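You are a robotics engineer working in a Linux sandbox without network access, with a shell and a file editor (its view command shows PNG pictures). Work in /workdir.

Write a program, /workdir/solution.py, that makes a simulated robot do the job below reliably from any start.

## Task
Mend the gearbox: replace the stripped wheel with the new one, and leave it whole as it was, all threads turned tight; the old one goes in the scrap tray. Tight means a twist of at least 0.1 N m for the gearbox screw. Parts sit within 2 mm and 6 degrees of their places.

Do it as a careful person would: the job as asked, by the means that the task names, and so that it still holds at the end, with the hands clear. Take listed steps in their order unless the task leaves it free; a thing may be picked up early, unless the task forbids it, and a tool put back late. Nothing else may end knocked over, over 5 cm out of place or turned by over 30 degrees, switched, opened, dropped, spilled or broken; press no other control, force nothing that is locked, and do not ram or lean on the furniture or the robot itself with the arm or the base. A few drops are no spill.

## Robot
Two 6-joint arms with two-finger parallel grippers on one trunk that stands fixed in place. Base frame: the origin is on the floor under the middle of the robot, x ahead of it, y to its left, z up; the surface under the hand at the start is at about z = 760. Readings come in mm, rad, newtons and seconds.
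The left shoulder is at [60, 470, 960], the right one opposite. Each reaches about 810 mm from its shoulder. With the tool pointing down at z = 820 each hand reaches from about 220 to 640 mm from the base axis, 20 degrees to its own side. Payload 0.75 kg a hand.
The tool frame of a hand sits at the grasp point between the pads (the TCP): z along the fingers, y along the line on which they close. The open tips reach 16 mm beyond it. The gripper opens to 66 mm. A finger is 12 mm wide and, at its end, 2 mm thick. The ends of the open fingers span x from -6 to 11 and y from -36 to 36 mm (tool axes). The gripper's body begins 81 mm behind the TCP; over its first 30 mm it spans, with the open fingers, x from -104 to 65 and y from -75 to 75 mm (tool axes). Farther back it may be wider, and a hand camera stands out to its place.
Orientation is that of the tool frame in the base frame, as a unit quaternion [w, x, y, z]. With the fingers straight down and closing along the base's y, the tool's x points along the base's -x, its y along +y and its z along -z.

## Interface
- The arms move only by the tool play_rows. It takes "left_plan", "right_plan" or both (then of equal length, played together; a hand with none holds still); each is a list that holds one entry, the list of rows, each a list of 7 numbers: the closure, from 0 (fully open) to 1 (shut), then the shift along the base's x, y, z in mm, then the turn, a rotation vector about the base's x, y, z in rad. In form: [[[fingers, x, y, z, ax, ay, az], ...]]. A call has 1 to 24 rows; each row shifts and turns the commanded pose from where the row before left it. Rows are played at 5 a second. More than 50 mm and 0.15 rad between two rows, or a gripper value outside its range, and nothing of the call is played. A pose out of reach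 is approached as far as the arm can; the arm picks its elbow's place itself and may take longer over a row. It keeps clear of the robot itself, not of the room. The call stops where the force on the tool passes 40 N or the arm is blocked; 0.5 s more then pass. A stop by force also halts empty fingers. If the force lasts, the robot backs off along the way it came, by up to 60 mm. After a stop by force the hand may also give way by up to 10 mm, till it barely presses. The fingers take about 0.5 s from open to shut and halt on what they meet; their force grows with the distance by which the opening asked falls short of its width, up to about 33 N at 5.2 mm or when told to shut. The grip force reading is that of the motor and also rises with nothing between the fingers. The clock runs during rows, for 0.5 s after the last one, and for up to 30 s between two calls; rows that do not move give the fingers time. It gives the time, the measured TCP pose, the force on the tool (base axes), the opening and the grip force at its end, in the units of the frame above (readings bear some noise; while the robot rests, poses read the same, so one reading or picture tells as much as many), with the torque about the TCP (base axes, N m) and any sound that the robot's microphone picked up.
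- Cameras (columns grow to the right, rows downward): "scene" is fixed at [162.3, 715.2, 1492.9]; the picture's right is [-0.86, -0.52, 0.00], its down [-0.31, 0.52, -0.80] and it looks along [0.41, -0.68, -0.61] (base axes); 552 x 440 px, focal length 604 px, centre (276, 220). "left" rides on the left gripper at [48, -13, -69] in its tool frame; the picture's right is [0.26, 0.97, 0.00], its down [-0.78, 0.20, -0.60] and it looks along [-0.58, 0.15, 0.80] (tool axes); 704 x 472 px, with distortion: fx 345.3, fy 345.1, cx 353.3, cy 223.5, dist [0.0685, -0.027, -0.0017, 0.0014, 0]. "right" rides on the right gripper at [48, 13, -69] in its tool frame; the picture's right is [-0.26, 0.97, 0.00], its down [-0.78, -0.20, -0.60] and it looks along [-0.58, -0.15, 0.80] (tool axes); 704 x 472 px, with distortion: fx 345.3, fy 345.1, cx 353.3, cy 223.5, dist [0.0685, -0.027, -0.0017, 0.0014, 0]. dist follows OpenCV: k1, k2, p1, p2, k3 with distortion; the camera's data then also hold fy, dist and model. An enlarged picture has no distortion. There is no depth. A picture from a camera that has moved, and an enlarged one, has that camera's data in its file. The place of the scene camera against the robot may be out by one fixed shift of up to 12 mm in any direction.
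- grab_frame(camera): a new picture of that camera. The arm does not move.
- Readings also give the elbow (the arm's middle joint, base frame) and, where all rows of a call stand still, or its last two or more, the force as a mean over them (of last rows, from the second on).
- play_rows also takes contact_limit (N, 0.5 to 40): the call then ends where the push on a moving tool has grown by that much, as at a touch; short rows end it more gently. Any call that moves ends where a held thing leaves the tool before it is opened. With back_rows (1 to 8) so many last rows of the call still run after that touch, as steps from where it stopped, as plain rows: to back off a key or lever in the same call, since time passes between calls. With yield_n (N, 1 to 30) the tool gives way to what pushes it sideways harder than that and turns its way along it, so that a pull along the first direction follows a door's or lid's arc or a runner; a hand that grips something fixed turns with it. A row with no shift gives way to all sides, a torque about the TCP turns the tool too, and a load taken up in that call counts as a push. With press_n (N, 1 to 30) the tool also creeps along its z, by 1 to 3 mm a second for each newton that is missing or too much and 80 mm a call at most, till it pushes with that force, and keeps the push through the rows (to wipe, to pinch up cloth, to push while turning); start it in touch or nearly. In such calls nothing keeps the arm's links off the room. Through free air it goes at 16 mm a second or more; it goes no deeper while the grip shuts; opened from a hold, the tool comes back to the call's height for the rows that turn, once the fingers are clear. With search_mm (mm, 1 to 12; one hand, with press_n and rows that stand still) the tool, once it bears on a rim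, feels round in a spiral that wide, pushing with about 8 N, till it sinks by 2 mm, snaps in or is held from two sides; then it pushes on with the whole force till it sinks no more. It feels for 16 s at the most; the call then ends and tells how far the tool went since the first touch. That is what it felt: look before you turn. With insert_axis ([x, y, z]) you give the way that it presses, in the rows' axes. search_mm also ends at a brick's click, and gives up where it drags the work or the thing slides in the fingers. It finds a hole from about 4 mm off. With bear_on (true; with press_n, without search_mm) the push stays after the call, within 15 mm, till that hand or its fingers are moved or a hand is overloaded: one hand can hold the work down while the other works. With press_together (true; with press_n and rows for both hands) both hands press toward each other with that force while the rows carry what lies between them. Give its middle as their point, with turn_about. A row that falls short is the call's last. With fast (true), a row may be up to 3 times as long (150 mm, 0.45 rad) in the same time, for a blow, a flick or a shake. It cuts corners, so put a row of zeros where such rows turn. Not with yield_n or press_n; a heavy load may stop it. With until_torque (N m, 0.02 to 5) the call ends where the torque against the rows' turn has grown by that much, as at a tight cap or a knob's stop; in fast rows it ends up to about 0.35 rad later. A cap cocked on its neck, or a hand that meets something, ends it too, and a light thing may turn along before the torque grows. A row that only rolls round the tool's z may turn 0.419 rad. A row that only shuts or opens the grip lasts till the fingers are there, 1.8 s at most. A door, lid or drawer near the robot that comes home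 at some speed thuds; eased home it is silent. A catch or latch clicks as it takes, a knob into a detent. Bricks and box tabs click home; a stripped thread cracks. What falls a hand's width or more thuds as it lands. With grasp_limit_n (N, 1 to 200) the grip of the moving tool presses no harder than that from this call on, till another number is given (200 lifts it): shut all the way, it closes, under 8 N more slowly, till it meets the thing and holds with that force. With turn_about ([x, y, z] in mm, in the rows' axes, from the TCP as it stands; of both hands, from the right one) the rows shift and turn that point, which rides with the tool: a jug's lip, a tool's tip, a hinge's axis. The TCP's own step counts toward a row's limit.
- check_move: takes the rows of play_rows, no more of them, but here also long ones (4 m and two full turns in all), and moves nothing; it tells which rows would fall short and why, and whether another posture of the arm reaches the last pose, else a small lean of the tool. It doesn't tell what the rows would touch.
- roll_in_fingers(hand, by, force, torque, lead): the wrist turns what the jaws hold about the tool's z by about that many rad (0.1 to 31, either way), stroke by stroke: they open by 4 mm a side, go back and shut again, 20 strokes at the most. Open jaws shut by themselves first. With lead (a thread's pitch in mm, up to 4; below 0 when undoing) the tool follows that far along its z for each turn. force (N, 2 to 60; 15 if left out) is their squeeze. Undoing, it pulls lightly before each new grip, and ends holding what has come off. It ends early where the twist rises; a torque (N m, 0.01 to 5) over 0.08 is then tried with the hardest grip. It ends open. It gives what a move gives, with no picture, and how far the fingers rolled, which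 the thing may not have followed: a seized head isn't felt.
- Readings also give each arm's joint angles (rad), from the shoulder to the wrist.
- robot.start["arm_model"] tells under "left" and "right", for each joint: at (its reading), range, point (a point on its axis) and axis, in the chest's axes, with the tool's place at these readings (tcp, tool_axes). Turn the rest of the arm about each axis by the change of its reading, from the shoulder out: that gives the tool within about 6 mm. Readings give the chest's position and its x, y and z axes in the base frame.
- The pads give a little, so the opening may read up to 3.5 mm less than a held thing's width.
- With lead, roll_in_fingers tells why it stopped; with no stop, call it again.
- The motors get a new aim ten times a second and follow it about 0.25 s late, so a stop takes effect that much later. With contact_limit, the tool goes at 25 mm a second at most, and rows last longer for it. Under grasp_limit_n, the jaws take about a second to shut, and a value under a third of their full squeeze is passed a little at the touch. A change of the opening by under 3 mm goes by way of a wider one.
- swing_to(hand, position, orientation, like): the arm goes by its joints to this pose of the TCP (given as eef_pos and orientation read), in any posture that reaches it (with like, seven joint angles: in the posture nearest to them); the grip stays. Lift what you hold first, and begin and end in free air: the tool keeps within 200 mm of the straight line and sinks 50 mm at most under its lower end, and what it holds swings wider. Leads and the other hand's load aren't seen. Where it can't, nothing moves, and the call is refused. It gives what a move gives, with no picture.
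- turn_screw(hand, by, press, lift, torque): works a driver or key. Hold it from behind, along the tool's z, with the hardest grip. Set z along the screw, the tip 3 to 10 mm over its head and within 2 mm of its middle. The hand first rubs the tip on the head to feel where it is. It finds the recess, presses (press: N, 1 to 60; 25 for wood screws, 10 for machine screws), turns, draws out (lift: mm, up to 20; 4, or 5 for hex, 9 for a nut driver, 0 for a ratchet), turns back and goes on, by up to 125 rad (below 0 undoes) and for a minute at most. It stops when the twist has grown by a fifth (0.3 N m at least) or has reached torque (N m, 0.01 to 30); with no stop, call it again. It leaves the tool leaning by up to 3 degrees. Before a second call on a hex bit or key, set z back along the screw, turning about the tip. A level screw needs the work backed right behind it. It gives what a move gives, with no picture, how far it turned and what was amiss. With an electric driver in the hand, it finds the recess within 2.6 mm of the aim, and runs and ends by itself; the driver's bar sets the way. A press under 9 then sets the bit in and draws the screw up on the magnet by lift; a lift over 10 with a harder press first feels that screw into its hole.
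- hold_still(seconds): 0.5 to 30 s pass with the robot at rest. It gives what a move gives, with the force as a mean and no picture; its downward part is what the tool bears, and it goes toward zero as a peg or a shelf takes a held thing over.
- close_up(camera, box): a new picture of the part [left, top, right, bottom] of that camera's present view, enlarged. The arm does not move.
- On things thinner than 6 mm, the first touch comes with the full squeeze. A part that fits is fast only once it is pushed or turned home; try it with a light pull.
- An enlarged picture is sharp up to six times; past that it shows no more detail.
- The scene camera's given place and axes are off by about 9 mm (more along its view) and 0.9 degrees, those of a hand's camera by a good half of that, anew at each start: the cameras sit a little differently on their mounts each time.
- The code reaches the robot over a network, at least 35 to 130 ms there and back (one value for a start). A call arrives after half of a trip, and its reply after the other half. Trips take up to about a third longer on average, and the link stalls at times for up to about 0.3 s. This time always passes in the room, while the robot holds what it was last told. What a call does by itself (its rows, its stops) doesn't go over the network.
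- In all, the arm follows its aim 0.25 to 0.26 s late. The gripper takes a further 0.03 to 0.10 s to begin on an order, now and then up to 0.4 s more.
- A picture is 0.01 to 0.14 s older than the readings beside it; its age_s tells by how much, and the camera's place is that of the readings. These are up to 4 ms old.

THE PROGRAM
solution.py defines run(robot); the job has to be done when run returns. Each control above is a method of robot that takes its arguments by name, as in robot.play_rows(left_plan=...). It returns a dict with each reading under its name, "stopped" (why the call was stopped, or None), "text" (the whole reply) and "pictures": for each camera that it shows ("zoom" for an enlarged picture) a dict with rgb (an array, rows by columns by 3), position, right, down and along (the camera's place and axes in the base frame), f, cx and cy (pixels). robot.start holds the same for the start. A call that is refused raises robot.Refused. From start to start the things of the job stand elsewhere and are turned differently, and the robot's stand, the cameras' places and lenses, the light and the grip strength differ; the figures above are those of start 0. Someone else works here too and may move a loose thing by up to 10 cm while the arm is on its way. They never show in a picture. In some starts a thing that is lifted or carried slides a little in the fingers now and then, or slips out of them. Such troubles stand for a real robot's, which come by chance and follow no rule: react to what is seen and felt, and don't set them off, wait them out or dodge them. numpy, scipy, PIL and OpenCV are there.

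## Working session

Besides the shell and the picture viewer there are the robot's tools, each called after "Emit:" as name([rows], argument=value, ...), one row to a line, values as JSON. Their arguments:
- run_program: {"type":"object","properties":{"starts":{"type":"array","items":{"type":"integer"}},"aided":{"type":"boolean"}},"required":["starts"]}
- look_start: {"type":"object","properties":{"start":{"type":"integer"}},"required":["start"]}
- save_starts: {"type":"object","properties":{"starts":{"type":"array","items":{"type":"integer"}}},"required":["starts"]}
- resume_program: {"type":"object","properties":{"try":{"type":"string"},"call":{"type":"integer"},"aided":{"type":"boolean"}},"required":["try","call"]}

Start 0 reads:
time_s: 0.0
left_eef_pos: [270.4, 103.8, 1074.7]
left_orientation: [-0.005, 0.001, 1.0, 0.01]
left_wrist_force: [0.0, -0.3, 0.2]
left_torque: [0.03, 0.0, 0.01]
left_finger_gap: 66.0
left_gripper_force: 0.1
left_joint angles: [1.049, 0.241, 0.0, 1.206, 0.0, 1.717, 1.045]
left_elbow: [123.5, 358.3, 1236.5]
right_eef_pos: [266.2, -112.6, 1064.1]
right_orientation: [-0.005, -0.003, 1.0, -0.009]
right_wrist_force: [0.1, 0.0, -0.5]
right_torque: [0.03, 0.0, 0.02]
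right_finger_gap: 65.7
right_gripper_force: 0.0
right_joint angles: [1.047, 0.199, 0.0, 1.3, 0.0, 1.663, 1.042]
right_elbow: [119.3, -367.8, 1241.3]
chest position: [-0.0, 0.1, 960.1]
chest axes: [[1.0, 0.0, 0.0], [0.0, 1.0, 0.0], [0.0, 0.0, 1.0]]
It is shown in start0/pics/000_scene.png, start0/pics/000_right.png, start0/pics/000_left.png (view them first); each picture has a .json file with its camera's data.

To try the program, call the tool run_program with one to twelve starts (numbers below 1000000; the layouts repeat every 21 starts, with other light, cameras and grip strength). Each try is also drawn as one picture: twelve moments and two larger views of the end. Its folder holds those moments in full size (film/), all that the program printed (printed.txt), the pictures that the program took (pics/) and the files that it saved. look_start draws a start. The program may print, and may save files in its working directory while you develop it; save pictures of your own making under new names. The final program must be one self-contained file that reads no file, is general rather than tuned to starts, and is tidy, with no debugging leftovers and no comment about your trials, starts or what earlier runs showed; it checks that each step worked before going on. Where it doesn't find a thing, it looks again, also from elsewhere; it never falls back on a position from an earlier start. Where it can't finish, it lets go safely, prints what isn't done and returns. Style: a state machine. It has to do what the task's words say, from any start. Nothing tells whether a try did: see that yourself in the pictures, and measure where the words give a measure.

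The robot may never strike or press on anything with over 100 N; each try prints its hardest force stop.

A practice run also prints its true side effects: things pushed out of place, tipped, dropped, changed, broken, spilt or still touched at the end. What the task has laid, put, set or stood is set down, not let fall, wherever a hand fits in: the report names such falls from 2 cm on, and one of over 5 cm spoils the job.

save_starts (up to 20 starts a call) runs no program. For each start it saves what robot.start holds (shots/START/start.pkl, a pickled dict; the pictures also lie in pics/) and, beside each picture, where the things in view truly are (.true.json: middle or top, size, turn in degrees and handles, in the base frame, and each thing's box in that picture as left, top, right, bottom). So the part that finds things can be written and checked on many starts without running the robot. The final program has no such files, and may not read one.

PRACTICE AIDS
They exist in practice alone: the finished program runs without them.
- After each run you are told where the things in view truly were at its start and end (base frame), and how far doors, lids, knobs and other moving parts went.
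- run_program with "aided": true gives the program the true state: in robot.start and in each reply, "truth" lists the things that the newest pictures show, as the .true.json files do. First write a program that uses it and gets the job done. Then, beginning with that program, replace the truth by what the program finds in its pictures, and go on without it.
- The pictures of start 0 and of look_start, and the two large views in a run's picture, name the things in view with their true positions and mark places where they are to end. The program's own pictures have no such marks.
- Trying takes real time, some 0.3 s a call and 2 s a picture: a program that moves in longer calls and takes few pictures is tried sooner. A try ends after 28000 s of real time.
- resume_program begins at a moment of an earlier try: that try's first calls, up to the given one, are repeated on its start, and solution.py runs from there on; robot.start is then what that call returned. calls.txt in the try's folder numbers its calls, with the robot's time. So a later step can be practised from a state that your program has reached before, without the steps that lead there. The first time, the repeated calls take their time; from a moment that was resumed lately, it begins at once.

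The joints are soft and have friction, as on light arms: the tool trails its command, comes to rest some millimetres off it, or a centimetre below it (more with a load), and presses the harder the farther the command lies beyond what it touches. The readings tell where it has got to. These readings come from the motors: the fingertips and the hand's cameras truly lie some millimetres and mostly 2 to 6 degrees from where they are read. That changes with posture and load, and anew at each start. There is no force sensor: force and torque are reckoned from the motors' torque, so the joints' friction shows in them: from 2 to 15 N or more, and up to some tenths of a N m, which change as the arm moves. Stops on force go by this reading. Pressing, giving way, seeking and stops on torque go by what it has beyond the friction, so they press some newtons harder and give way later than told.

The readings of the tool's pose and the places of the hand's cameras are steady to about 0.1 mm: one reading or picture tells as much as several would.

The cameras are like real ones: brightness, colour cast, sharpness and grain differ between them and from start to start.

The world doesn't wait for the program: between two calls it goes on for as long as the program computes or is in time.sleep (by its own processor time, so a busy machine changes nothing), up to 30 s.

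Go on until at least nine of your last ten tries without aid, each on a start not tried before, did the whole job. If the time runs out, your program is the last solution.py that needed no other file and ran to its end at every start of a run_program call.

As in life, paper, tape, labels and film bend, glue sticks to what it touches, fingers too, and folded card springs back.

```bash
cd /workdir; ls -laR . | head -50; for f in start0/pics/*.json; do echo $f; cat $f; echo; done; nproc; free -g; python3 -V; pip list 2>/dev/null
```

```text
.:
total 16
drwxr-xr-x  4 agent agent 4096 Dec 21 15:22 .
drwxr-xr-x 22 root  root  4096 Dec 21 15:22 ..
drwxr-xr-x  2 agent agent 4096 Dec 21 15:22 pics
drwxr-xr-x  3 agent agent 4096 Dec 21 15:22 start0

./pics:
total 8
drwxr-xr-x 2 agent agent 4096 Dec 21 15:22 .
drwxr-xr-x 4 agent agent 4096 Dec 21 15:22 ..

./start0:
total 12
drwxr-xr-x 3 agent agent 4096 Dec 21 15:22 .
drwxr-xr-x 4 agent agent 4096 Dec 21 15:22 ..
drwxr-xr-x 2 agent agent 4096 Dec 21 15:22 pics

./start0/pics:
total 1152
drwxr-xr-x 2 agent agent   4096 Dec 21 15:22 .
drwxr-xr-x 3 agent agent   4096 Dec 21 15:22 ..
-rw-r--r-- 1 agent agent    270 Jan  1  1970 000_left.json
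-rw-r--r-- 1 agent agent 379452 Jan  1  1970 000_left.png
-rw-r--r-- 1 agent agent    276 Jan  1  1970 000_right.json
-rw-r--r-- 1 agent agent 391226 Jan  1  1970 000_right.png
-rw-r--r-- 1 agent agent    197 Jan  1  1970 000_scene.json
-rw-r--r-- 1 agent agent 381435 Jan  1  1970 000_scene.png
start0/pics/000_left.json
{"position": [223.5, 90.6, 1144.8], "right": [-0.2554, 0.9666, 0.0243], "down": [0.782, 0.1917, 0.593], "along": [0.5685, 0.1704, -0.8049], "f": 345.3, "cx": 353.3, "cy": 223.5, "fy": 345.1, "dist": [0.0685, -0.027, -0.0017, 0.0014, 0], "model": "radial", "age_s": 0.02}
start0/pics/000_right.json
{"position": [219.2, -98.2, 1132.8], "right": [0.2489, 0.9684, -0.0178], "down": [0.7833, -0.1904, 0.5918], "along": [0.5697, -0.1613, -0.8059], "f": 345.3, "cx": 353.3, "cy": 223.5, "fy": 345.1, "dist": [0.0685, -0.027, -0.0017, 0.0014, 0], "model": "radial", "age_s": 0.018}
start0/pics/000_scene.json
{"position": [162.3, 715.2, 1492.9], "right": [-0.8556, -0.5176, 0.0], "down": [-0.3135, 0.5182, -0.7958], "along": [0.4119, -0.6808, -0.6056], "f": 604.4, "cx": 276.0, "cy": 220.0, "age_s": 0.029}
2
               total        used        free      shared  buff/cache   available
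Mem:               3           0           3           0           0           3
Swap:              0           0           0
Python 3.13.15
```

View /workdir/start0/pics/000_scene.png

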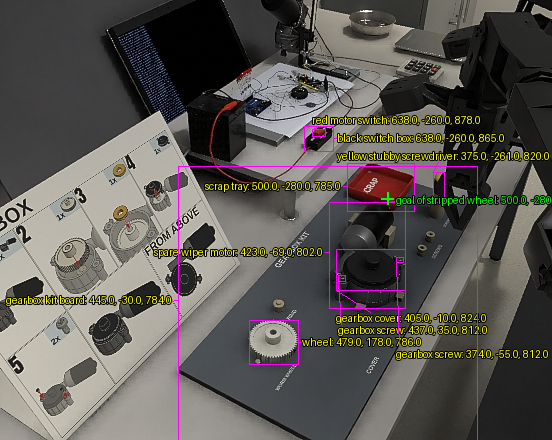

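View /workdir/start0/pics/000_right.png

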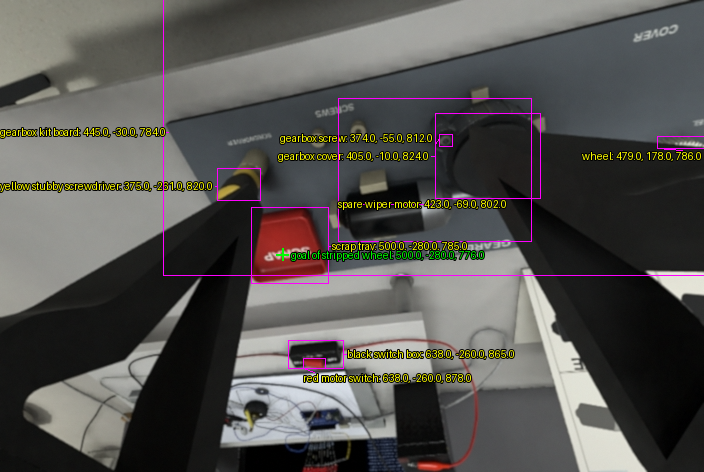

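View /workdir/start0/pics/000_left.png

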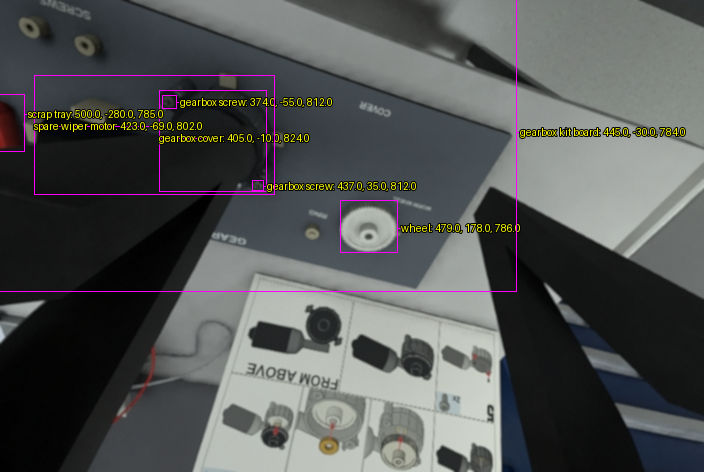

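Emit:
save_starts(starts=[0,1,2,3,4,5,6,7,8,9,10,11,12,13,14,15,16,17,18,19])

```text
shots/0: start.pkl, pics/000_scene.true.json, pics/000_right.true.json, pics/000_left.true.json
shots/1: start.pkl, pics/000_scene.true.json, pics/000_right.true.json, pics/000_left.true.json
shots/2: start.pkl, pics/000_scene.true.json, pics/000_right.true.json, pics/000_left.true.json
shots/3: start.pkl, pics/000_scene.true.json, pics/000_right.true.json, pics/000_left.true.json
shots/4: start.pkl, pics/000_scene.true.json, pics/000_right.true.json, pics/000_left.true.json
shots/5: start.pkl, pics/000_scene.true.json, pics/000_right.true.json, pics/000_left.true.json
shots/6: start.pkl, pics/000_scene.true.json, pics/000_right.true.json, pics/000_left.true.json
shots/7: start.pkl, pics/000_scene.true.json, pics/000_right.true.json, pics/000_left.true.json
shots/8: start.pkl, pics/000_scene.true.json, pics/000_right.true.json, pics/000_left.true.json
shots/9: start.pkl, pics/000_scene.true.json, pics/000_right.true.json, pics/000_left.true.json
shots/10: start.pkl, pics/000_scene.true.json, pics/000_right.true.json, pics/000_left.true.json
shots/11: start.pkl, pics/000_scene.true.json, pics/000_right.true.json, pics/000_left.true.json
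shots/12: start.pkl, pics/000_scene.true.json, pics/000_right.true.json, pics/000_left.true.json
shots/13: start.pkl, pics/000_scene.true.json, pics/000_right.true.json, pics/000_left.true.json
shots/14: start.pkl, pics/000_scene.true.json, pics/000_right.true.json, pics/000_left.true.json
shots/15: start.pkl, pics/000_scene.true.json, pics/000_right.true.json, pics/000_left.true.json
shots/16: start.pkl, pics/000_scene.true.json, pics/000_right.true.json, pics/000_left.true.json
shots/17: start.pkl, pics/000_scene.true.json, pics/000_right.true.json, pics/000_left.true.json
shots/18: start.pkl, pics/000_scene.true.json, pics/000_right.true.json, pics/000_left.true.json
shots/19: start.pkl, pics/000_scene.true.json, pics/000_right.true.json, pics/000_left.true.json
```

Emit:
look_start(start=1)

```text
time_s: 0.0
left_eef_pos: [287.1, 35.8, 1071.0]
left_orientation: [-0.006, 0.003, 1.0, 0.01]
left_wrist_force: [0.1, 1.0, 0.1]
left_torque: [-0.02, 0.0, -0.01]
left_finger_gap: 66.1
left_gripper_force: 0.0
left_joint angles: [1.089, 0.55, 0.0, 0.73, 0.002, 1.887, 1.084]
left_elbow: [156.0, 286.8, 1185.3]
right_eef_pos: [291.9, -200.5, 1118.2]
right_orientation: [-0.007, -0.002, 1.0, -0.008]
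right_wrist_force: [0.2, -1.0, 0.4]
right_torque: [-0.02, 0.02, -0.01]
right_finger_gap: 65.9
right_gripper_force: 0.1
right_joint angles: [0.86, 0.019, 0.0, 1.354, 0.002, 1.789, 0.855]
right_elbow: [101.4, -418.7, 1258.8]
chest position: [0.0, 0.0, 960.0]
chest axes: [[1.0, 0.0, 0.0], [0.0, 1.0, 0.0], [0.0, 0.0, 1.0]]
pictures: runs/002_start1/pics/000_scene.png, runs/002_start1/pics/000_right.png, runs/002_start1/pics/000_left.png
```

```bash
cd /workdir; cat shots/0/pics/000_scene.true.json; echo; python3 -c "
import pickle,pprint
s=pickle.load(open('shots/0/start.pkl','rb'))
for k,v in s.items():
    if k=='pictures':
        for c,p in v.items(): print(c,{kk:(vv if kk!='rgb' else vv.shape) for kk,vv in p.items()})
    else: print(k, ':', v)
"; python3 -c "
import cv2, scipy, numpy; print(cv2.__version__, scipy.__version__, numpy.__version__)
try:
    import matplotlib; print('mpl')
except Exception as e: print(e)
"; which gcc g++ cc
```

```text
{"time_s": 0.0, "things": [{"name": "wheel", "centre": [479.0, 178.0, 786.0], "size": [73.0, 73.0, 28.0], "yaw": 69.0, "tilt": 0, "foot_top_z": [772.0, 800.0], "box": [249, 320, 298, 364]}, {"name": "gearbox cover", "centre": [405.0, -10.0, 824.0], "size": [127.0, 90.0, 35.0], "yaw": -125.0, "tilt": 0, "foot_top_z": [806.0, 841.0], "box": [336, 249, 405, 290]}, {"name": "gearbox screw", "centre": [437.0, 35.0, 812.0], "size": [11.0, 11.0, 15.0], "yaw": -90.0, "tilt": 0, "foot_top_z": [804.0, 819.0], "box": [338, 275, 345, 281]}, {"name": "gearbox screw", "centre": [374.0, -55.0, 812.0], "size": [11.0, 11.0, 15.0], "yaw": -90.0, "tilt": 0, "foot_top_z": [804.0, 819.0], "box": [396, 257, 403, 262]}, {"name": "scrap", "top": [500.0, -280.0, 776.0], "size": [104.0, 99.0], "yaw": -90.0}, {"name": "yellow stubby screwdriver", "centre":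 [375.0, -261.0, 820.0], "size": [95.0, 36.0, 33.0], "yaw": 96.0, "tilt": 83, "foot_top_z": [771.0, 869.0], "handles": [[375.0, -265.0, 846.0]], "box": [433, 172, 444, 202]}, {"name": "spare wiper motor", "centre": [423.0, -69.0, 802.0], "size": [229.0, 128.0, 61.0], "yaw": -90.0, "tilt": 0, "foot_top_z": [771.0, 833.0], "box": [329, 202, 405, 308]}, {"name": "gearbox kit board", "centre": [445.0, -30.0, 784.0], "size": [640.0, 260.0, 48.0], "yaw": -90.0, "tilt": 0, "foot_top_z": [760.0, 808.0], "box": [178, 166, 477, 440]}, {"name": "scrap tray", "centre": [500.0, -280.0, 785.0], "size": [110.0, 105.0, 26.0], "yaw": -90.0, "tilt": 0, "foot_top_z": [772.0, 798.0], "box": [347, 163, 414, 211]}, {"name": "red motor switch", "centre": [638.0, -260.0, 878.0], "handles": [[638.0, -261.0, 881.0]], "moves": "turns", "axis": [1.0, 0.0, 0.0], "pivot": [638.0, -260.0, 876.0], "now": 12.0, "shut_open": [-12.0, 12.0], "box": [312, 129, 325, 136]}, {"name": "black switch box", "centre": [638.0, -260.0, 865.0], "size": [70.0, 32.0, 20.0], "yaw": -90.0, "tilt": 0, "foot_top_z": [855.0, 875.0], "box": [304, 126, 333, 151]}]}
stopped : None
text : time_s: 0.0
left_eef_pos: [270.4, 103.8, 1074.7]
left_orientation: [-0.005, 0.001, 1.0, 0.01]
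left_wrist_force: [0.0, -0.3, 0.2]
left_torque: [0.03, 0.0, 0.01]
left_finger_gap: 66.0
left_gripper_force: 0.1
left_joint angles: [1.049, 0.241, 0.0, 1.206, 0.0, 1.717, 1.045]
left_elbow: [123.5, 358.3, 1236.5]
right_eef_pos: [266.2, -112.6, 1064.1]
right_orientation: [-0.005, -0.003, 1.0, -0.009]
right_wrist_force: [0.1, 0.0, -0.5]
right_torque: [0.03, 0.0, 0.02]
right_finger_gap: 65.7
right_gripper_force: 0.0
right_joint angles: [1.047, 0.199, 0.0, 1.3, 0.0, 1.663, 1.042]
right_elbow: [119.3, -367.8, 1241.3]
chest position: [-0.0, 0.1, 960.1]
chest axes: [[1.0, 0.0, 0.0], [0.0, 1.0, 0.0], [0.0, 0.0, 1.0]]
time_s : 0.0
left_eef_pos : [270.4, 103.8, 1074.7]
left_orientation : [-0.005, 0.001, 1.0, 0.01]
left_wrist_force : [0.0, -0.3, 0.2]
left_torque : [0.03, 0.0, 0.01]
left_finger_gap : 66.0
left_gripper_force : 0.1
left_joint angles : [1.049, 0.241, 0.0, 1.206, 0.0, 1.717, 1.045]
left_elbow : [123.5, 358.3, 1236.5]
right_eef_pos : [266.2, -112.6, 1064.1]
right_orientation : [-0.005, -0.003, 1.0, -0.009]
right_wrist_force : [0.1, 0.0, -0.5]
right_torque : [0.03, 0.0, 0.02]
right_finger_gap : 65.7
right_gripper_force : 0.0
right_joint angles : [1.047, 0.199, 0.0, 1.3, 0.0, 1.663, 1.042]
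right_elbow : [119.3, -367.8, 1241.3]
chest position : [-0.0, 0.1, 960.1]
chest axes : [[1.0, 0.0, 0.0], [0.0, 1.0, 0.0], [0.0, 0.0, 1.0]]
scene {'position': array([ 162.3,  715.2, 1492.9]), 'right': array([-0.8556, -0.5176,  0.    ]), 'down': array([-0.3135,  0.5182, -0.7958]), 'along': array([ 0.4119, -0.6808, -0.6056]), 'f': 604.4, 'cx': 276.0, 'cy': 220.0, 'age_s': 0.029, 'rgb': (440, 552, 3)}
right {'position': array([ 219.2,  -98.2, 1132.8]), 'right': array([ 0.2489,  0.9684, -0.0178]), 'down': array([ 0.7833, -0.1904,  0.5918]), 'along': array([ 0.5697, -0.1613, -0.8059]), 'f': 345.3, 'cx': 353.3, 'cy': 223.5, 'fy': 345.1, 'dist': array([ 0.0685, -0.027 , -0.0017,  0.0014,  0.    ]), 'model': 'radial', 'age_s': 0.018, 'rgb': (472, 704, 3)}
left {'position': array([ 223.5,   90.6, 1144.8]), 'right': array([-0.2554,  0.9666,  0.0243]), 'down': array([0.782 , 0.1917, 0.593 ]), 'along': array([ 0.5685,  0.1704, -0.8049]), 'f': 345.3, 'cx': 353.3, 'cy': 223.5, 'fy': 345.1, 'dist': array([ 0.0685, -0.027 , -0.0017,  0.0014,  0.    ]), 'model': 'radial', 'age_s': 0.02, 'rgb': (472, 704, 3)}
arm_model : {'left': {'at': [1.04929, 0.24051, 0.0, 1.20585, -0.00017, 1.7181, 1.04598], 'range': [[-3.05433, 3.05433], [-1.81514, 1.22173], [0.0, 0.0], [0.03491, 3.10669], [-3.05433, 3.05433], [-1.8326, 2.19911], [-3.05433, 3.05433]], 'point': [[60.0, 470.0, -48.0], [60.0, 470.0, 0.0], [60.0, 470.0, 0.0], [124.4, 357.9, 277.2], [223.3, 185.8, 302.0], [272.7, 99.8, 314.4], [271.5, 101.9, 209.7]], 'axis': [[0.0, 0.0, -1.0], [0.8671, 0.4982, 0.0], [0.0, 0.0, 0.0], [0.8671, 0.4982, 0.0], [-0.4943, 0.8604, -0.1241], [0.8671, 0.4982, 0.0002], [0.0112, -0.0199, 0.9997]], 'slides': [False, False, False, False, False, False, False], 'tcp': [270.5, 103.8, 114.7], 'tool_axes': [[-0.9999, 0.0024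, 0.0105], [0.0026, 0.9998, 0.0199], [-0.0104, 0.0199, -0.9997]]}, 'right': {'at': [1.04755, 0.19932, 0.0, 1.30062, 0.00052, 1.66312, 1.04144], 'range': [[-3.05433, 3.05433], [-1.81514, 1.22173], [0.0, 0.0], [0.03491, 3.10669], [-3.05433, 3.05433], [-1.8326, 2.19911], [-3.05433, 3.05433]], 'point': [[60.0, -470.0, -48.1], [60.0, -470.0, 0.0], [60.0, -470.0, 0.0], [118.9, -368.0, 282.3], [218.5, -195.2, 296.4], [268.4, -108.8, 303.5], [267.2, -110.7, 198.8]], 'axis': [[0.0, 0.0, 1.0], [-0.8662, 0.4997, 0.0], [0.0, 0.0, 0.0], [-0.8662, 0.4997, 0.0], [0.4985, 0.864, 0.0709], [-0.8662, 0.4997, 0.0005], [-0.0112, -0.0183, -0.9998]], 'slides': [False, False, False, False, False, False, False], 'tcp': [266.2, -112.5, 103.8], 'tool_axes': [[-0.9999, -0.0053, 0.0105], [-0.0055, 0.9998, -0.0183], [-0.0104, -0.0183, -0.9998]]}}
4.12.0 1.16.1 2.3.5
No module named 'matplotlib'which: no gcc in (/usr/local/sbin:/usr/local/bin:/usr/sbin:/usr/bin:/sbin:/bin)
which: no g++ in (/usr/local/sbin:/usr/local/bin:/usr/sbin:/usr/bin:/sbin:/bin)
which: no cc in (/usr/local/sbin:/usr/local/bin:/usr/sbin:/usr/bin:/sbin:/bin)
```

```bash
cd /workdir; mkdir -p v; python3 -c "
import cv2, numpy as np
for g in range(2):
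    ims=[cv2.imread(f'shots/{i}/pics/000_scene.png') for i in range(g*9,g*9+9)]
    cv2.imwrite(f'v/scenes{g}.png', np.vstack([np.hstack(ims[r*3:r*3+3]) for r in range(3)]))
"
```

```text
(no output)
```

View /workdir/v/scenes0.png

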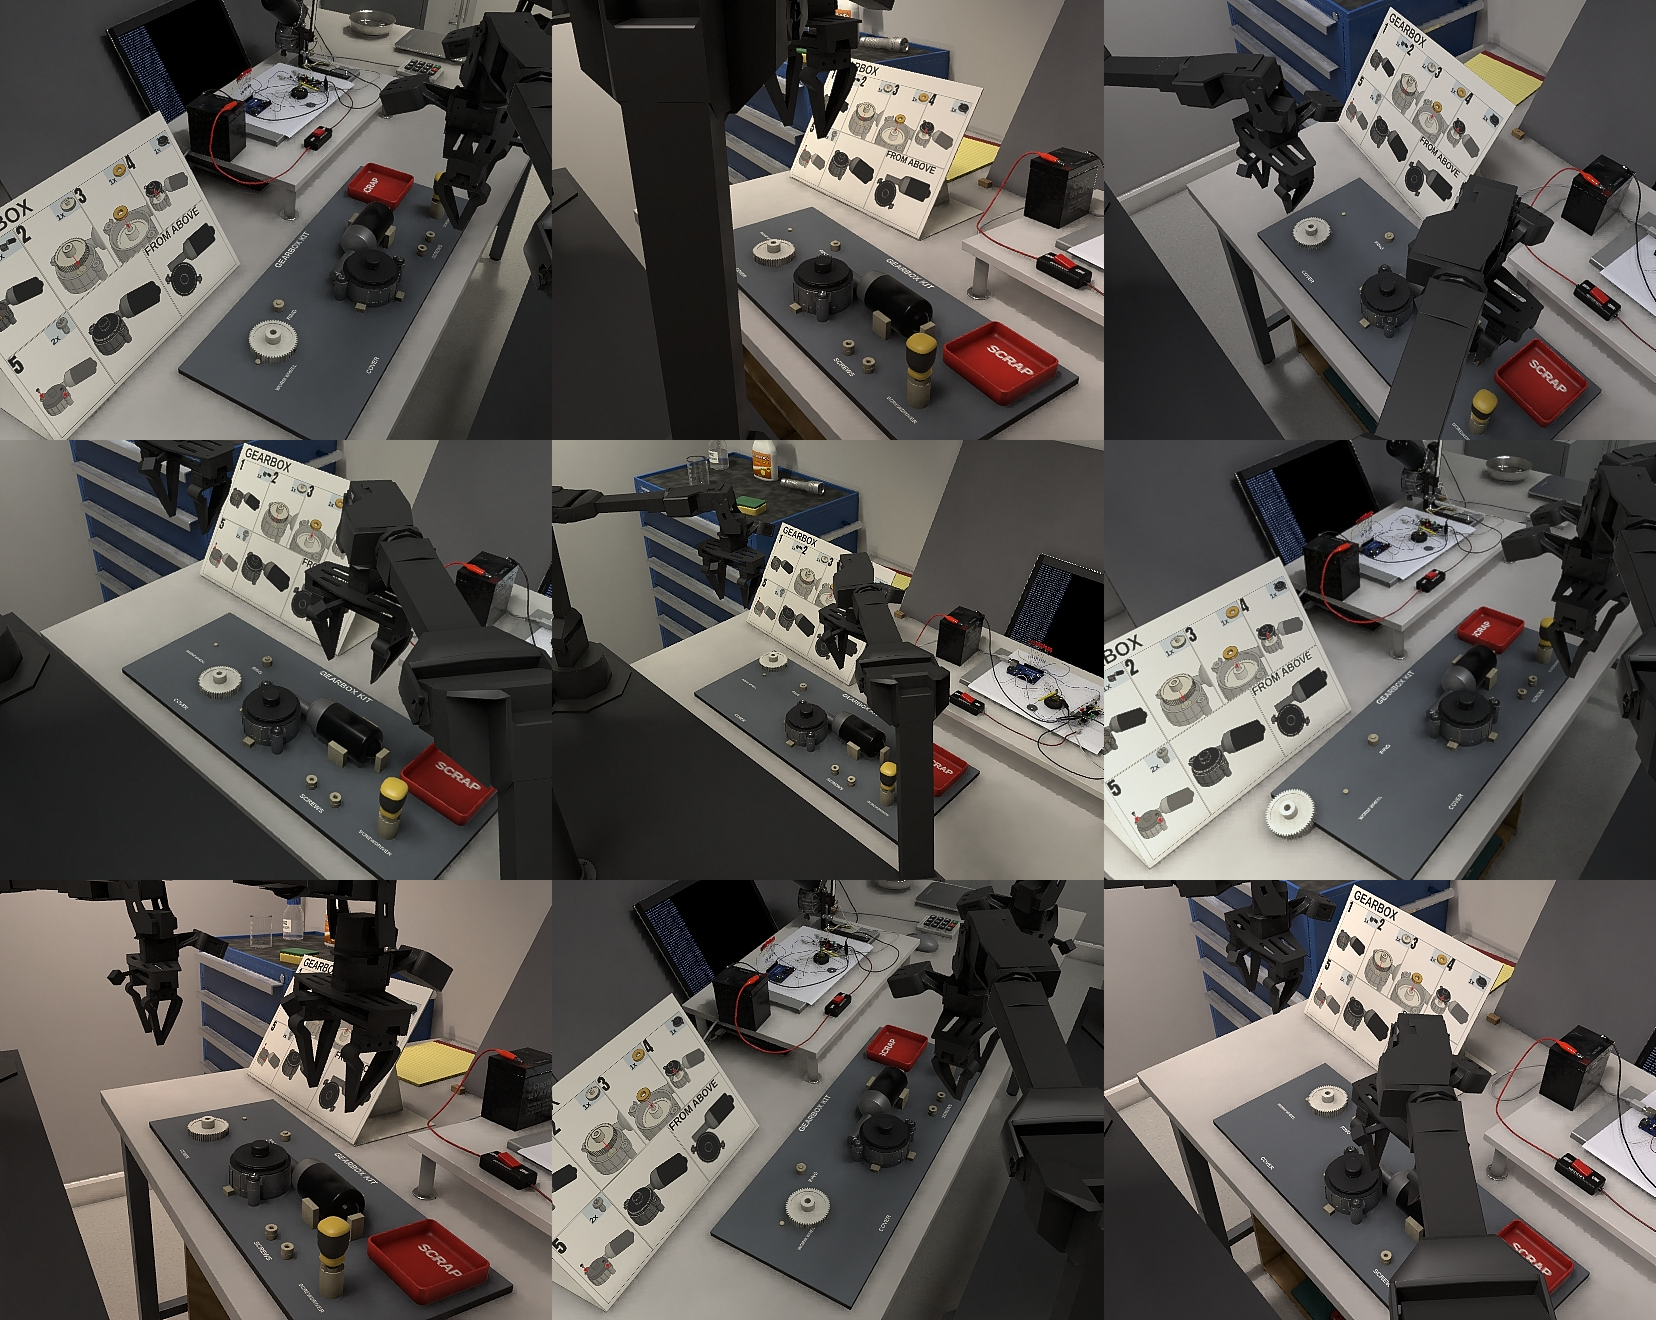

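```bash
cd /workdir; python3 -c "
import json,glob
for i in range(20):
    th={}
    for c in ['scene','left','right']:
        for t in json.load(open(f'shots/{i}/pics/000_{c}.true.json'))['things']:
            k=t['name']
            if k=='gearbox screw': k+=str(t['centre'])
            th[k]=t
    print(i)
    for k in sorted(th):
        t=th[k]
        if 'switch' in k or k=='scrap': continue
        print('    ',t['name'],t.get('centre'),t.get('size'),t.get('yaw'),t.get('tilt'),t.get('foot_top_z'),t.get('handles',''))
" | head -150
```

```text
0
     gearbox cover [405.0, -10.0, 824.0] [127.0, 90.0, 35.0] -125.0 0 [806.0, 841.0] 
     gearbox kit board [445.0, -30.0, 784.0] [640.0, 260.0, 48.0] -90.0 0 [760.0, 808.0] 
     gearbox screw [374.0, -55.0, 812.0] [11.0, 11.0, 15.0] -90.0 0 [804.0, 819.0] 
     gearbox screw [437.0, 35.0, 812.0] [11.0, 11.0, 15.0] -90.0 0 [804.0, 819.0] 
     scrap tray [500.0, -280.0, 785.0] [110.0, 105.0, 26.0] -90.0 0 [772.0, 798.0] 
     spare wiper motor [423.0, -69.0, 802.0] [229.0, 128.0, 61.0] -90.0 0 [771.0, 833.0] 
     wheel [479.0, 178.0, 786.0] [73.0, 73.0, 28.0] 69.0 0 [772.0, 800.0] 
     yellow stubby screwdriver [375.0, -261.0, 820.0] [95.0, 36.0, 33.0] 96.0 83 [771.0, 869.0] [[375.0, -265.0, 846.0]]
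1
     gearbox cover [405.0, -60.0, 824.0] [127.0, 90.0, 35.0] -125.0 0 [806.0, 841.0] 
     gearbox kit board [445.0, -80.0, 784.0] [640.0, 260.0, 48.0] -90.0 0 [760.0, 808.0] 
     gearbox screw [374.0, -105.0, 812.0] [11.0, 11.0, 15.0] -90.0 0 [804.0, 819.0] 
     gearbox screw [437.0, -15.0, 812.0] [11.0, 11.0, 15.0] -90.0 0 [804.0, 819.0] 
     scrap tray [500.0, -330.0, 785.0] [110.0, 105.0, 26.0] -90.0 0 [772.0, 798.0] 
     spare wiper motor [423.0, -119.0, 802.0] [229.0, 128.0, 61.0] -90.0 0 [771.0, 833.0] 
     wheel [407.0, 101.0, 786.0] [73.0, 73.0, 28.0] 125.0 0 [772.0, 800.0] 
     yellow stubby screwdriver [375.0, -311.0, 820.0] [95.0, 36.0, 33.0] 96.0 83 [771.0, 869.0] [[375.0, -315.0, 846.0]]
2
     gearbox cover [455.0, -60.0, 824.0] [127.0, 90.0, 35.0] -125.0 0 [806.0, 841.0] 
     gearbox kit board [495.0, -80.0, 784.0] [640.0, 260.0, 48.0] -90.0 0 [760.0, 808.0] 
     gearbox screw [424.0, -105.0, 812.0] [11.0, 11.0, 15.0] -90.0 0 [804.0, 819.0] 
     gearbox screw [487.0, -15.0, 812.0] [11.0, 11.0, 15.0] -90.0 0 [804.0, 819.0] 
     red battery lead [743.0, -150.0, 880.0] None None None None 
     red supply lead [700.0, -450.0, 861.0] None None None None 
     scrap tray [550.0, -330.0, 785.0] [110.0, 105.0, 26.0] -90.0 0 [772.0, 798.0] 
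     spare wiper motor [473.0, -119.0, 802.0] [229.0, 128.0, 61.0] -90.0 0 [771.0, 833.0] 
     wheel [447.0, 164.0, 786.0] [73.0, 73.0, 28.0] 82.0 0 [772.0, 800.0] 
     yellow stubby screwdriver [425.0, -311.0, 820.0] [95.0, 36.0, 33.0] 96.0 83 [771.0, 869.0] [[425.0, -315.0, 846.0]]
3
     black battery lead [701.0, -177.0, 895.0] None None None None 
     gearbox cover [355.0, 90.0, 824.0] [127.0, 90.0, 35.0] -125.0 0 [806.0, 841.0] 
     gearbox kit board [395.0, 70.0, 784.0] [640.0, 260.0, 48.0] -90.0 0 [760.0, 808.0] 
     gearbox screw [324.0, 45.0, 812.0] [11.0, 11.0, 15.0] -90.0 0 [804.0, 819.0] 
     gearbox screw [387.0, 135.0, 812.0] [11.0, 11.0, 15.0] -90.0 0 [804.0, 819.0] 
     loose-ended white wire [704.0, -224.0, 880.0] None None None None 
     red battery lead [643.0, 0.0, 880.0] None None None None 
     red crocodile clip [709.0, -28.0, 963.0] [44.0, 12.0, 10.0] -85.0 0 [958.0, 968.0] 
     red supply lead [600.0, -300.0, 861.0] None None None None 
     scrap tray [450.0, -180.0, 785.0] [110.0, 105.0, 26.0] -90.0 0 [772.0, 798.0] 
     spare wiper motor [373.0, 31.0, 802.0] [229.0, 128.0, 61.0] -90.0 0 [771.0, 833.0] 
     wheel [361.0, 225.0, 786.0] [73.0, 73.0, 28.0] 8.0 0 [772.0, 800.0] 
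     yellow stubby screwdriver [325.0, -161.0, 820.0] [95.0, 36.0, 33.0] 96.0 83 [771.0, 869.0] [[325.0, -165.0, 846.0]]
4
     black battery lead [701.0, -227.0, 895.0] None None None None 
     gearbox cover [355.0, 40.0, 824.0] [127.0, 90.0, 35.0] -125.0 0 [806.0, 841.0] 
     gearbox kit board [395.0, 20.0, 784.0] [640.0, 260.0, 48.0] -90.0 0 [760.0, 808.0] 
     gearbox screw [324.0, -5.0, 812.0] [11.0, 11.0, 15.0] -90.0 0 [804.0, 819.0] 
     gearbox screw [387.0, 85.0, 812.0] [11.0, 11.0, 15.0] -90.0 0 [804.0, 819.0] 
     lead battery [743.0, -81.0, 908.0] [68.0, 91.0, 107.0] -85.0 0 [855.0, 962.0] 
     red battery lead [643.0, -50.0, 880.0] None None None None 
     red crocodile clip [709.0, -78.0, 963.0] [44.0, 12.0, 10.0] -85.0 0 [958.0, 968.0] 
     red supply lead [600.0, -350.0, 861.0] None None None None 
     scrap tray [450.0, -230.0, 785.0] [110.0, 105.0, 26.0] -90.0 0 [772.0, 798.0] 
     spare wiper motor [373.0, -19.0, 802.0] [229.0, 128.0, 61.0] -90.0 0 [771.0, 833.0] 
     wheel [480.0, 292.0, 786.0] [73.0, 73.0, 28.0] 99.0 0 [772.0, 800.0] 
     yellow stubby screwdriver [325.0, -211.0, 820.0] [95.0, 36.0, 33.0] 96.0 83 [771.0, 869.0] [[325.0, -215.0, 846.0]]
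5
     gearbox cover [455.0, 40.0, 824.0] [127.0, 90.0, 35.0] -125.0 0 [806.0, 841.0] 
     gearbox kit board [495.0, 20.0, 784.0] [640.0, 260.0, 48.0] -90.0 0 [760.0, 808.0] 
     gearbox screw [487.0, 85.0, 812.0] [11.0, 11.0, 15.0] -90.0 0 [804.0, 819.0] 
     red battery lead [743.0, -50.0, 880.0] None None None None 
     scrap tray [550.0, -230.0, 785.0] [110.0, 105.0, 26.0] -90.0 0 [772.0, 798.0] 
     spare wiper motor [473.0, -19.0, 802.0] [229.0, 128.0, 61.0] -90.0 0 [771.0, 833.0] 
     wheel [568.0, 354.0, 783.0] [73.0, 73.0, 28.0] -16.0 15 [758.0, 808.0] 
     yellow stubby screwdriver [425.0, -211.0, 820.0] [95.0, 36.0, 33.0] 96.0 83 [771.0, 869.0] [[425.0, -215.0, 846.0]]
6
     black battery lead [801.0, -327.0, 895.0] None None None None 
     gearbox cover [455.0, -60.0, 824.0] [127.0, 90.0, 35.0] -125.0 0 [806.0, 841.0] 
     gearbox kit board [495.0, -80.0, 784.0] [640.0, 260.0, 48.0] -90.0 0 [760.0, 808.0] 
     gearbox screw [424.0, -105.0, 812.0] [11.0, 11.0, 15.0] -90.0 0 [804.0, 819.0] 
     gearbox screw [487.0, -15.0, 812.0] [11.0, 11.0, 15.0] -90.0 0 [804.0, 819.0] 
     red battery lead [743.0, -150.0, 880.0] None None None None 
     red crocodile clip [809.0, -178.0, 963.0] [44.0, 12.0, 10.0] -85.0 0 [958.0, 968.0] 
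     red supply lead [700.0, -450.0, 861.0] None None None None 
     scrap tray [550.0, -330.0, 785.0] [110.0, 105.0, 26.0] -90.0 0 [772.0, 798.0] 
     spare wiper motor [473.0, -119.0, 802.0] [229.0, 128.0, 61.0] -90.0 0 [771.0, 833.0] 
     wheel [448.0, 145.0, 786.0] [73.0, 73.0, 28.0] -11.0 0 [772.0, 800.0] 
     yellow pointer [787.0, -440.0, 901.0] None None None None [[771.0, -436.0, 902.0]]
     yellow stubby screwdriver [425.0, -311.0, 820.0] [95.0, 36.0, 33.0] 96.0 83 [771.0, 869.0] [[425.0, -315.0, 846.0]]
7
     gearbox cover [405.0, 40.0, 824.0] [127.0, 90.0, 35.0] -125.0 0 [806.0, 841.0] 
     gearbox kit board [445.0, 20.0, 784.0] [640.0, 260.0, 48.0] -90.0 0 [760.0, 808.0] 
     gearbox screw [374.0, -5.0, 812.0] [11.0, 11.0, 15.0] -90.0 0 [804.0, 819.0] 
     gearbox screw [437.0, 85.0, 812.0] [11.0, 11.0, 15.0] -90.0 0 [804.0, 819.0] 
     scrap tray [500.0, -230.0, 785.0] [110.0, 105.0, 26.0] -90.0 0 [772.0, 798.0] 
     spare wiper motor [423.0, -19.0, 802.0] [229.0, 128.0, 61.0] -90.0 0 [771.0, 833.0] 
     wheel [456.0, 226.0, 786.0] [73.0, 73.0, 28.0] -26.0 0 [772.0, 800.0] 
     yellow stubby screwdriver [375.0, -211.0, 820.0] [95.0, 36.0, 33.0] 96.0 83 [771.0, 869.0] [[375.0, -215.0, 846.0]]
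8
     black battery lead [751.0, -177.0, 895.0] None None None None 
     gearbox cover [405.0, 90.0, 824.0] [127.0, 90.0, 35.0] -125.0 0 [806.0, 841.0] 
     gearbox kit board [445.0, 70.0, 784.0] [640.0, 260.0, 48.0] -90.0 0 [760.0, 808.0] 
     gearbox leaflet [741.0, 360.0, 893.0] [420.0, 193.0, 265.0] -92.0 0 [760.0, 1025.0] 
     gearbox screw [374.0, 45.0, 812.0] [11.0, 11.0, 15.0] -90.0 0 [804.0, 819.0] 
     gearbox screw [437.0, 135.0, 812.0] [11.0, 11.0, 15.0] -90.0 0 [804.0, 819.0] 
     red battery lead [693.0, 0.0, 880.0] None None None None 
     red crocodile clip [759.0, -28.0, 963.0] [44.0, 12.0, 10.0] -85.0 0 [958.0, 968.0] 
     red supply lead [650.0, -300.0, 861.0] None None None None 
     scrap tray [500.0, -180.0, 785.0] [110.0, 105.0, 26.0] -90.0 0 [772.0, 798.0] 
     spare wiper motor [423.0, 31.0, 802.0] [229.0, 128.0, 61.0] -90.0 0 [771.0, 833.0] 
     wheel [503.0, 286.0, 786.0] [73.0, 73.0, 28.0] -73.0 0 [772.0, 800.0] 
     yellow stubby screwdriver [374.0, -161.0, 820.0] [95.0, 36.0, 33.0] 95.0 84 [771.0, 869.0] [[375.0, -164.0, 846.0]]
9
     black battery lead [751.0, -227.0, 895.0] None None None None 
     gearbox cover [405.0, 40.0, 824.0] [127.0, 90.0, 35.0] -125.0 0 [806.0, 841.0] 
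     gearbox kit board [445.0, 20.0, 784.0] [640.0, 260.0, 48.0] -90.0 0 [760.0, 808.0] 
     gearbox screw [374.0, -5.0, 812.0] [11.0, 11.0, 15.0] -90.0 0 [804.0, 819.0] 
     gearbox screw [437.0, 85.0, 812.0] [11.0, 11.0, 15.0] -90.0 0 [804.0, 819.0] 
     red battery lead [693.0, -50.0, 880.0] None None None None 
     red crocodile clip [759.0, -78.0, 963.0] [44.0, 12.0, 10.0] -85.0 0 [958.0, 968.0] 
     red supply lead [650.0, -350.0, 861.0] None None None None 
     scrap tray [500.0, -230.0, 785.0] [110.0, 105.0, 26.0] -90.0 0 [772.0, 798.0] 
     spare wiper motor [423.0, -19.0, 802.0] [229.0, 128.0, 61.0] -90.0 0 [771.0, 833.0] 
     wheel [492.0, 333.0, 786.0] [73.0, 73.0, 28.0] 55.0 0 [772.0, 800.0] 
     yellow stubby screwdriver [375.0, -211.0, 820.0] [95.0, 36.0, 33.0] 96.0 83 [771.0, 869.0] [[375.0, -215.0, 846.0]]
10
     gearbox cover [455.0, 90.0, 824.0] [127.0, 90.0, 35.0] -125.0 0 [806.0, 841.0] 
     gearbox kit board [495.0, 70.0, 784.0] [640.0, 260.0, 48.0] -90.0 0 [760.0, 808.0] 
     gearbox screw [424.0, 45.0, 812.0] [11.0, 11.0, 15.0] -90.0 0 [804.0, 819.0] 
     gearbox screw [487.0, 135.0, 812.0] [11.0, 11.0, 15.0] -90.0 0 [804.0, 819.0] 
     red battery lead [743.0, 0.0, 880.0] None None None None 
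     red supply lead [700.0, -300.0, 861.0] None None None None 
     scrap tray [550.0, -180.0, 785.0] [110.0, 105.0, 26.0] -90.0 0 [772.0, 798.0] 
     spare wiper motor [473.0, 31.0, 802.0] [229.0, 128.0, 61.0] -90.0 0 [771.0, 833.0] 
     wheel [580.0, 304.0, 786.0] [73.0, 73.0, 28.0] 177.0 0 [772.0, 800.0] 
     yellow stubby screwdriver [425.0, -161.0, 820.0] [95.0, 36.0, 33.0] 96.0 83 [771.0, 869.0] [[425.0, -165.0, 846.0]]
11
     black battery lead [751.0, -177.0, 895.0] None None None None 
     gearbox cover [405.0, 90.0, 824.0] [127.0, 90.0, 35.0] -125.0 0 [806.0, 841.0] 
     gearbox kit board [445.0, 70.0, 784.0] [640.0, 260.0, 48.0] -90.0 0 [760.0, 808.0] 
     gearbox screw [374.0, 45.0, 812.0] [11.0, 11.0, 15.0] -90.0 0 [804.0, 819.0] 
     gearbox screw [437.0, 135.0, 812.0] [11.0, 11.0, 15.0] -90.0 0 [804.0, 819.0] 
     red battery lead [693.0, 0.0, 880.0] None None None None 
     red crocodile clip [759.0, -28.0, 963.0] [44.0, 12.0, 10.0] -85.0 0 [958.0, 968.0] 
     red supply lead [650.0, -300.0, 861.0] None None None None 
     scrap tray [500.0, -180.0, 785.0] [110.0, 105.0, 26.0] -90.0 0 [772.0, 798.0] 
     spare wiper motor [423.0, 31.0, 802.0] [229.0, 128.0, 61.0] -90.0 0 [771.0, 833.0] 
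     wheel [397.0, 334.0, 786.0] [73.0, 73.0, 28.0] 136.0 0 [772.0, 800.0] 
     yellow stubby screwdriver [375.0, -161.0, 820.0] [95.0, 36.0, 33.0] 96.0 83 [771.0, 869.0] [[375.0, -165.0, 846.0]]
12
     gearbox cover [355.0, 90.0, 824.0] [127.0, 90.0, 35.0] -125.0 0 [806.0, 841.0] 
     gearbox kit board [395.0, 70.0, 784.0] [640.0, 260.0, 48.0] -90.0 0 [760.0, 808.0] 
     gearbox leaflet [677.0, 386.0, 893.0] [420.0, 193.0, 265.0] -92.0 0 [760.0, 1025.0] 
     gearbox screw [324.0, 45.0, 812.0] [11.0, 11.0, 15.0] -90.0 0 [804.0, 819.0] 
     gearbox screw [387.0, 135.0, 812.0] [11.0, 11.0, 15.0] -90.0 0 [804.0, 819.0] 
     red battery lead [643.0, 0.0, 880.0] None None None None 
     red crocodile clip [709.0, -28.0, 963.0] [44.0, 12.0, 10.0] -85.0 0 [958.0, 968.0] 
     red supply lead [600.0, -300.0, 861.0] None None None None 
     scrap tray [450.0, -180.0, 785.0] [110.0, 105.0, 26.0] -90.0 0 [772.0, 798.0] Exception ignored on flushing sys.stdout:
BrokenPipeError: [Errno 32] Broken pipe
```

```bash
cd /workdir; python3 -c "
import json,glob,pickle
for i in range(20):
    th={}
    for c in ['scene','left','right']:
        for t in json.load(open(f'shots/{i}/pics/000_{c}.true.json'))['things']:
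            th[t['name']]=t
    b=th['gearbox kit board']; w=th.get('wheel'); s=pickle.load(open(f'shots/{i}/start.pkl','rb')); l=th.get('gearbox leaflet')
    print(i,b['centre'][:2],b['yaw'],'wheel',w and (w['centre'],w['tilt'],[w['centre'][k]-b['centre'][k] for k in range(2)]),'L',s['left_eef_pos'],'R',s['right_eef_pos'],s['chest position'], l and l['centre'])
"
cat > solution.py <<'E'
def run(robot):
    import numpy as np
    print([k for k in dir(robot) if not k.startswith('_')])
    r = robot.close_up(camera='scene', box=[0,90,260,440]); print(r['text'])
    r = robot.close_up(camera='scene', box=[320,190,460,320])
    r = robot.close_up(camera='left', box=[190,260,520,472])
    r = robot.close_up(camera='right', box=[200,80,400,280])
E
```

```text
0 [445.0, -30.0] -90.0 wheel ([479.0, 178.0, 786.0], 0, [34.0, 208.0]) L [270.4, 103.8, 1074.7] R [266.2, -112.6, 1064.1] [-0.0, 0.1, 960.1] None
1 [445.0, -80.0] -90.0 wheel ([407.0, 101.0, 786.0], 0, [-38.0, 181.0]) L [287.1, 35.8, 1071.0] R [291.9, -200.5, 1118.2] [0.0, 0.0, 960.0] None
2 [495.0, -80.0] -90.0 wheel ([447.0, 164.0, 786.0], 0, [-48.0, 244.0]) L [346.3, 69.0, 1029.8] R [371.5, -279.8, 1063.3] [0.1, -0.0, 959.9] None
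3 [395.0, 70.0] -90.0 wheel ([361.0, 225.0, 786.0], 0, [-34.0, 155.0]) L [302.0, 186.4, 1127.4] R [346.3, -62.3, 998.4] [-0.1, 0.1, 960.1] None
4 [395.0, 20.0] -90.0 wheel ([480.0, 292.0, 786.0], 0, [85.0, 272.0]) L [300.7, 188.3, 1083.9] R [335.0, -109.6, 1035.2] [-0.2, -0.0, 960.0] None
5 [495.0, 20.0] -90.0 wheel ([568.0, 354.0, 783.0], 15, [73.0, 334.0]) L [265.7, 115.6, 1067.3] R [332.4, -117.8, 1000.2] [0.1, 0.0, 960.0] None
6 [495.0, -80.0] -90.0 wheel ([448.0, 145.0, 786.0], 0, [-47.0, 225.0]) L [345.6, 70.7, 999.6] R [428.8, -300.5, 1020.8] [-0.1, 0.2, 959.9] None
7 [445.0, 20.0] -90.0 wheel ([456.0, 226.0, 786.0], 0, [11.0, 206.0]) L [268.9, 108.1, 1068.1] R [263.4, -119.4, 1081.0] [0.3, 0.2, 960.1] None
8 [445.0, 70.0] -90.0 wheel ([503.0, 286.0, 786.0], 0, [58.0, 216.0]) L [396.3, 278.3, 1061.3] R [346.7, -60.8, 998.3] [0.2, -0.1, 959.9] [741.0, 360.0, 893.0]
9 [445.0, 20.0] -90.0 wheel ([492.0, 333.0, 786.0], 0, [47.0, 313.0]) L [327.5, 133.6, 1052.5] R [339.1, -94.9, 999.4] [0.0, 0.2, 959.8] None
10 [495.0, 70.0] -90.0 wheel ([580.0, 304.0, 786.0], 0, [85.0, 234.0]) L [316.0, 160.1, 1052.2] R [338.9, -95.6, 1030.5] [-0.1, 0.3, 959.9] None
11 [445.0, 70.0] -90.0 wheel ([397.0, 334.0, 786.0], 0, [-48.0, 264.0]) L [292.6, 200.4, 1097.9] R [341.3, -87.3, 999.0] [0.1, -0.0, 959.9] None
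12 [395.0, 70.0] -90.0 wheel ([322.0, 283.0, 786.0], 0, [-73.0, 213.0]) L [364.2, 204.9, 1034.6] R [278.0, -76.3, 1070.3] [0.1, -0.0, 960.1] [677.0, 386.0, 893.0]
13 [445.0, 20.0] -90.0 wheel ([365.0, 226.0, 786.0], 0, [-80.0, 206.0]) L [355.5, 220.4, 1028.6] R [340.2, -91.7, 1022.1] [-0.0, 0.0, 959.9] [690.0, 334.0, 893.0]
14 [495.0, 70.0] -90.0 wheel ([599.0, 168.0, 786.0], 0, [104.0, 98.0]) L [317.7, 157.0, 1045.7] R [276.4, -84.4, 1070.7] [-0.1, -0.1, 960.0] None
15 [445.0, 70.0] -90.0 wheel ([496.0, 402.0, 783.0], 16, [51.0, 332.0]) L [292.9, 200.0, 1111.8] R [347.8, -44.3, 998.2] [0.1, 0.0, 960.0] None
16 [445.0, 120.0] -90.0 wheel ([451.0, 425.0, 786.0], 0, [6.0, 305.0]) L [379.7, 375.7, 1083.1] R [350.3, -24.0, 997.8] [-0.0, 0.0, 960.0] [715.0, 413.0, 893.0]
17 [395.0, 70.0] -90.0 wheel ([371.0, 264.0, 786.0], 0, [-24.0, 194.0]) L [307.5, 175.3, 1062.0] R [341.1, -88.8, 999.3] [-0.0, -0.1, 960.1] None
18 [445.0, 70.0] -90.0 wheel ([340.0, 209.0, 786.0], 0, [-105.0, 139.0]) L [440.6, 332.6, 1030.1] R [339.8, -94.5, 1037.1] [0.1, -0.1, 960.1] [713.0, 383.0, 893.0]
19 [445.0, 120.0] -90.0 wheel ([462.0, 422.0, 786.0], 0, [17.0, 302.0]) L [336.0, 249.1, 1029.6] R [287.6, 0.7, 1050.4] [0.0, -0.0, 960.1] None
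```

Emit:
run_program(starts=[0], aided=true)

```text
start 0: the program ran to its end; ended at 0 s after 4 calls; force stops 0; side effects: none; picture: runs/003_start0/film.png
truly, at the start (base frame, mm): wheel middle [479.0, 178.0, 786.0], turned 69.0 degrees; gearbox cover middle [405.0, -10.0, 824.0], turned -125.0 degrees; gearbox screw middle [437.0, 35.0, 812.0], turned -90.0 degrees; gearbox screw middle [374.0, -55.0, 812.0], turned -90.0 degrees; scrap top [500.0, -280.0, 776.0], turned -90.0 degrees; yellow stubby screwdriver middle [375.0, -261.0, 820.0], turned 96.0 degrees; spare wiper motor middle [423.0, -69.0, 802.0], turned -90.0 degrees; gearbox kit board middle [445.0, -30.0, 784.0], turned -90.0 degrees; scrap tray middle [500.0, -280.0, 785.0], turned -90.0 degrees; red motor switch middle [638.0, -260.0, 878.0], turned to 12.0 degrees (shut -12.0, open 12.0); black switch box middle [638.0, -260.0, 865.0], turned -90.0 degrees
truly, at the end (base frame, mm): wheel middle [479.0, 178.0, 786.0], turned 69.0 degrees; gearbox cover middle [405.0, -10.0, 824.0], turned -125.0 degrees; gearbox screw middle [437.0, 35.0, 812.0], turned -90.0 degrees; gearbox screw middle [374.0, -55.0, 812.0], turned -90.0 degrees; scrap top [500.0, -280.0, 776.0], turned -90.0 degrees; yellow stubby screwdriver middle [375.0, -261.0, 820.0], turned 96.0 degrees; spare wiper motor middle [423.0, -69.0, 802.0], turned -90.0 degrees; gearbox kit board middle [445.0, -30.0, 784.0], turned -90.0 degrees; scrap tray middle [500.0, -280.0, 785.0], turned -90.0 degrees; red motor switch middle [638.0, -260.0, 878.0], turned to 12.0 degrees (shut -12.0, open 12.0); black switch box middle [638.0, -260.0, 865.0], turned -90.0 degrees
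truly, parts that move: red motor switch turns from -12 (shut) to 12 (open) degrees: 12 at the start, 12 to 12 on the way, 12 at the end
['Refused', 'start']
1.26 times; it has an f, cx and cy of its own
```

```bash
cd /workdir; ls -R runs/003_start0; cat runs/003_start0/calls.txt; cat runs/003_start0/pics/001*.json
```

```text
runs/003_start0:
calls.txt
film
film.png
pics
printed.txt
solution.py

runs/003_start0/film:
00_0s.png
01_0s.png
02_0s.png
03_0s.png
04_0s.png
05_0s.png
06_0s.png
07_0s.png
08_0s.png
09_0s.png
10_0s.png
11_0s.png

runs/003_start0/pics:
000_left.json
000_left.png
000_right.json
000_right.png
000_scene.json
000_scene.png
001_zoom.json
001_zoom.png
002_zoom.json
002_zoom.png
003_zoom.json
003_zoom.png
004_zoom.json
004_zoom.png
1 0.1 s close_up
2 0.2 s close_up
3 0.2 s close_up
4 0.3 s close_up
{"position": [162.3, 715.2, 1492.9], "right": [-0.8556, -0.5176, 0.0], "down": [-0.3135, 0.5182, -0.7958], "along": [0.4119, -0.6808, -0.6056], "f": 759.9, "cx": 347.0, "cy": 163.4, "age_s": 0.039}
```

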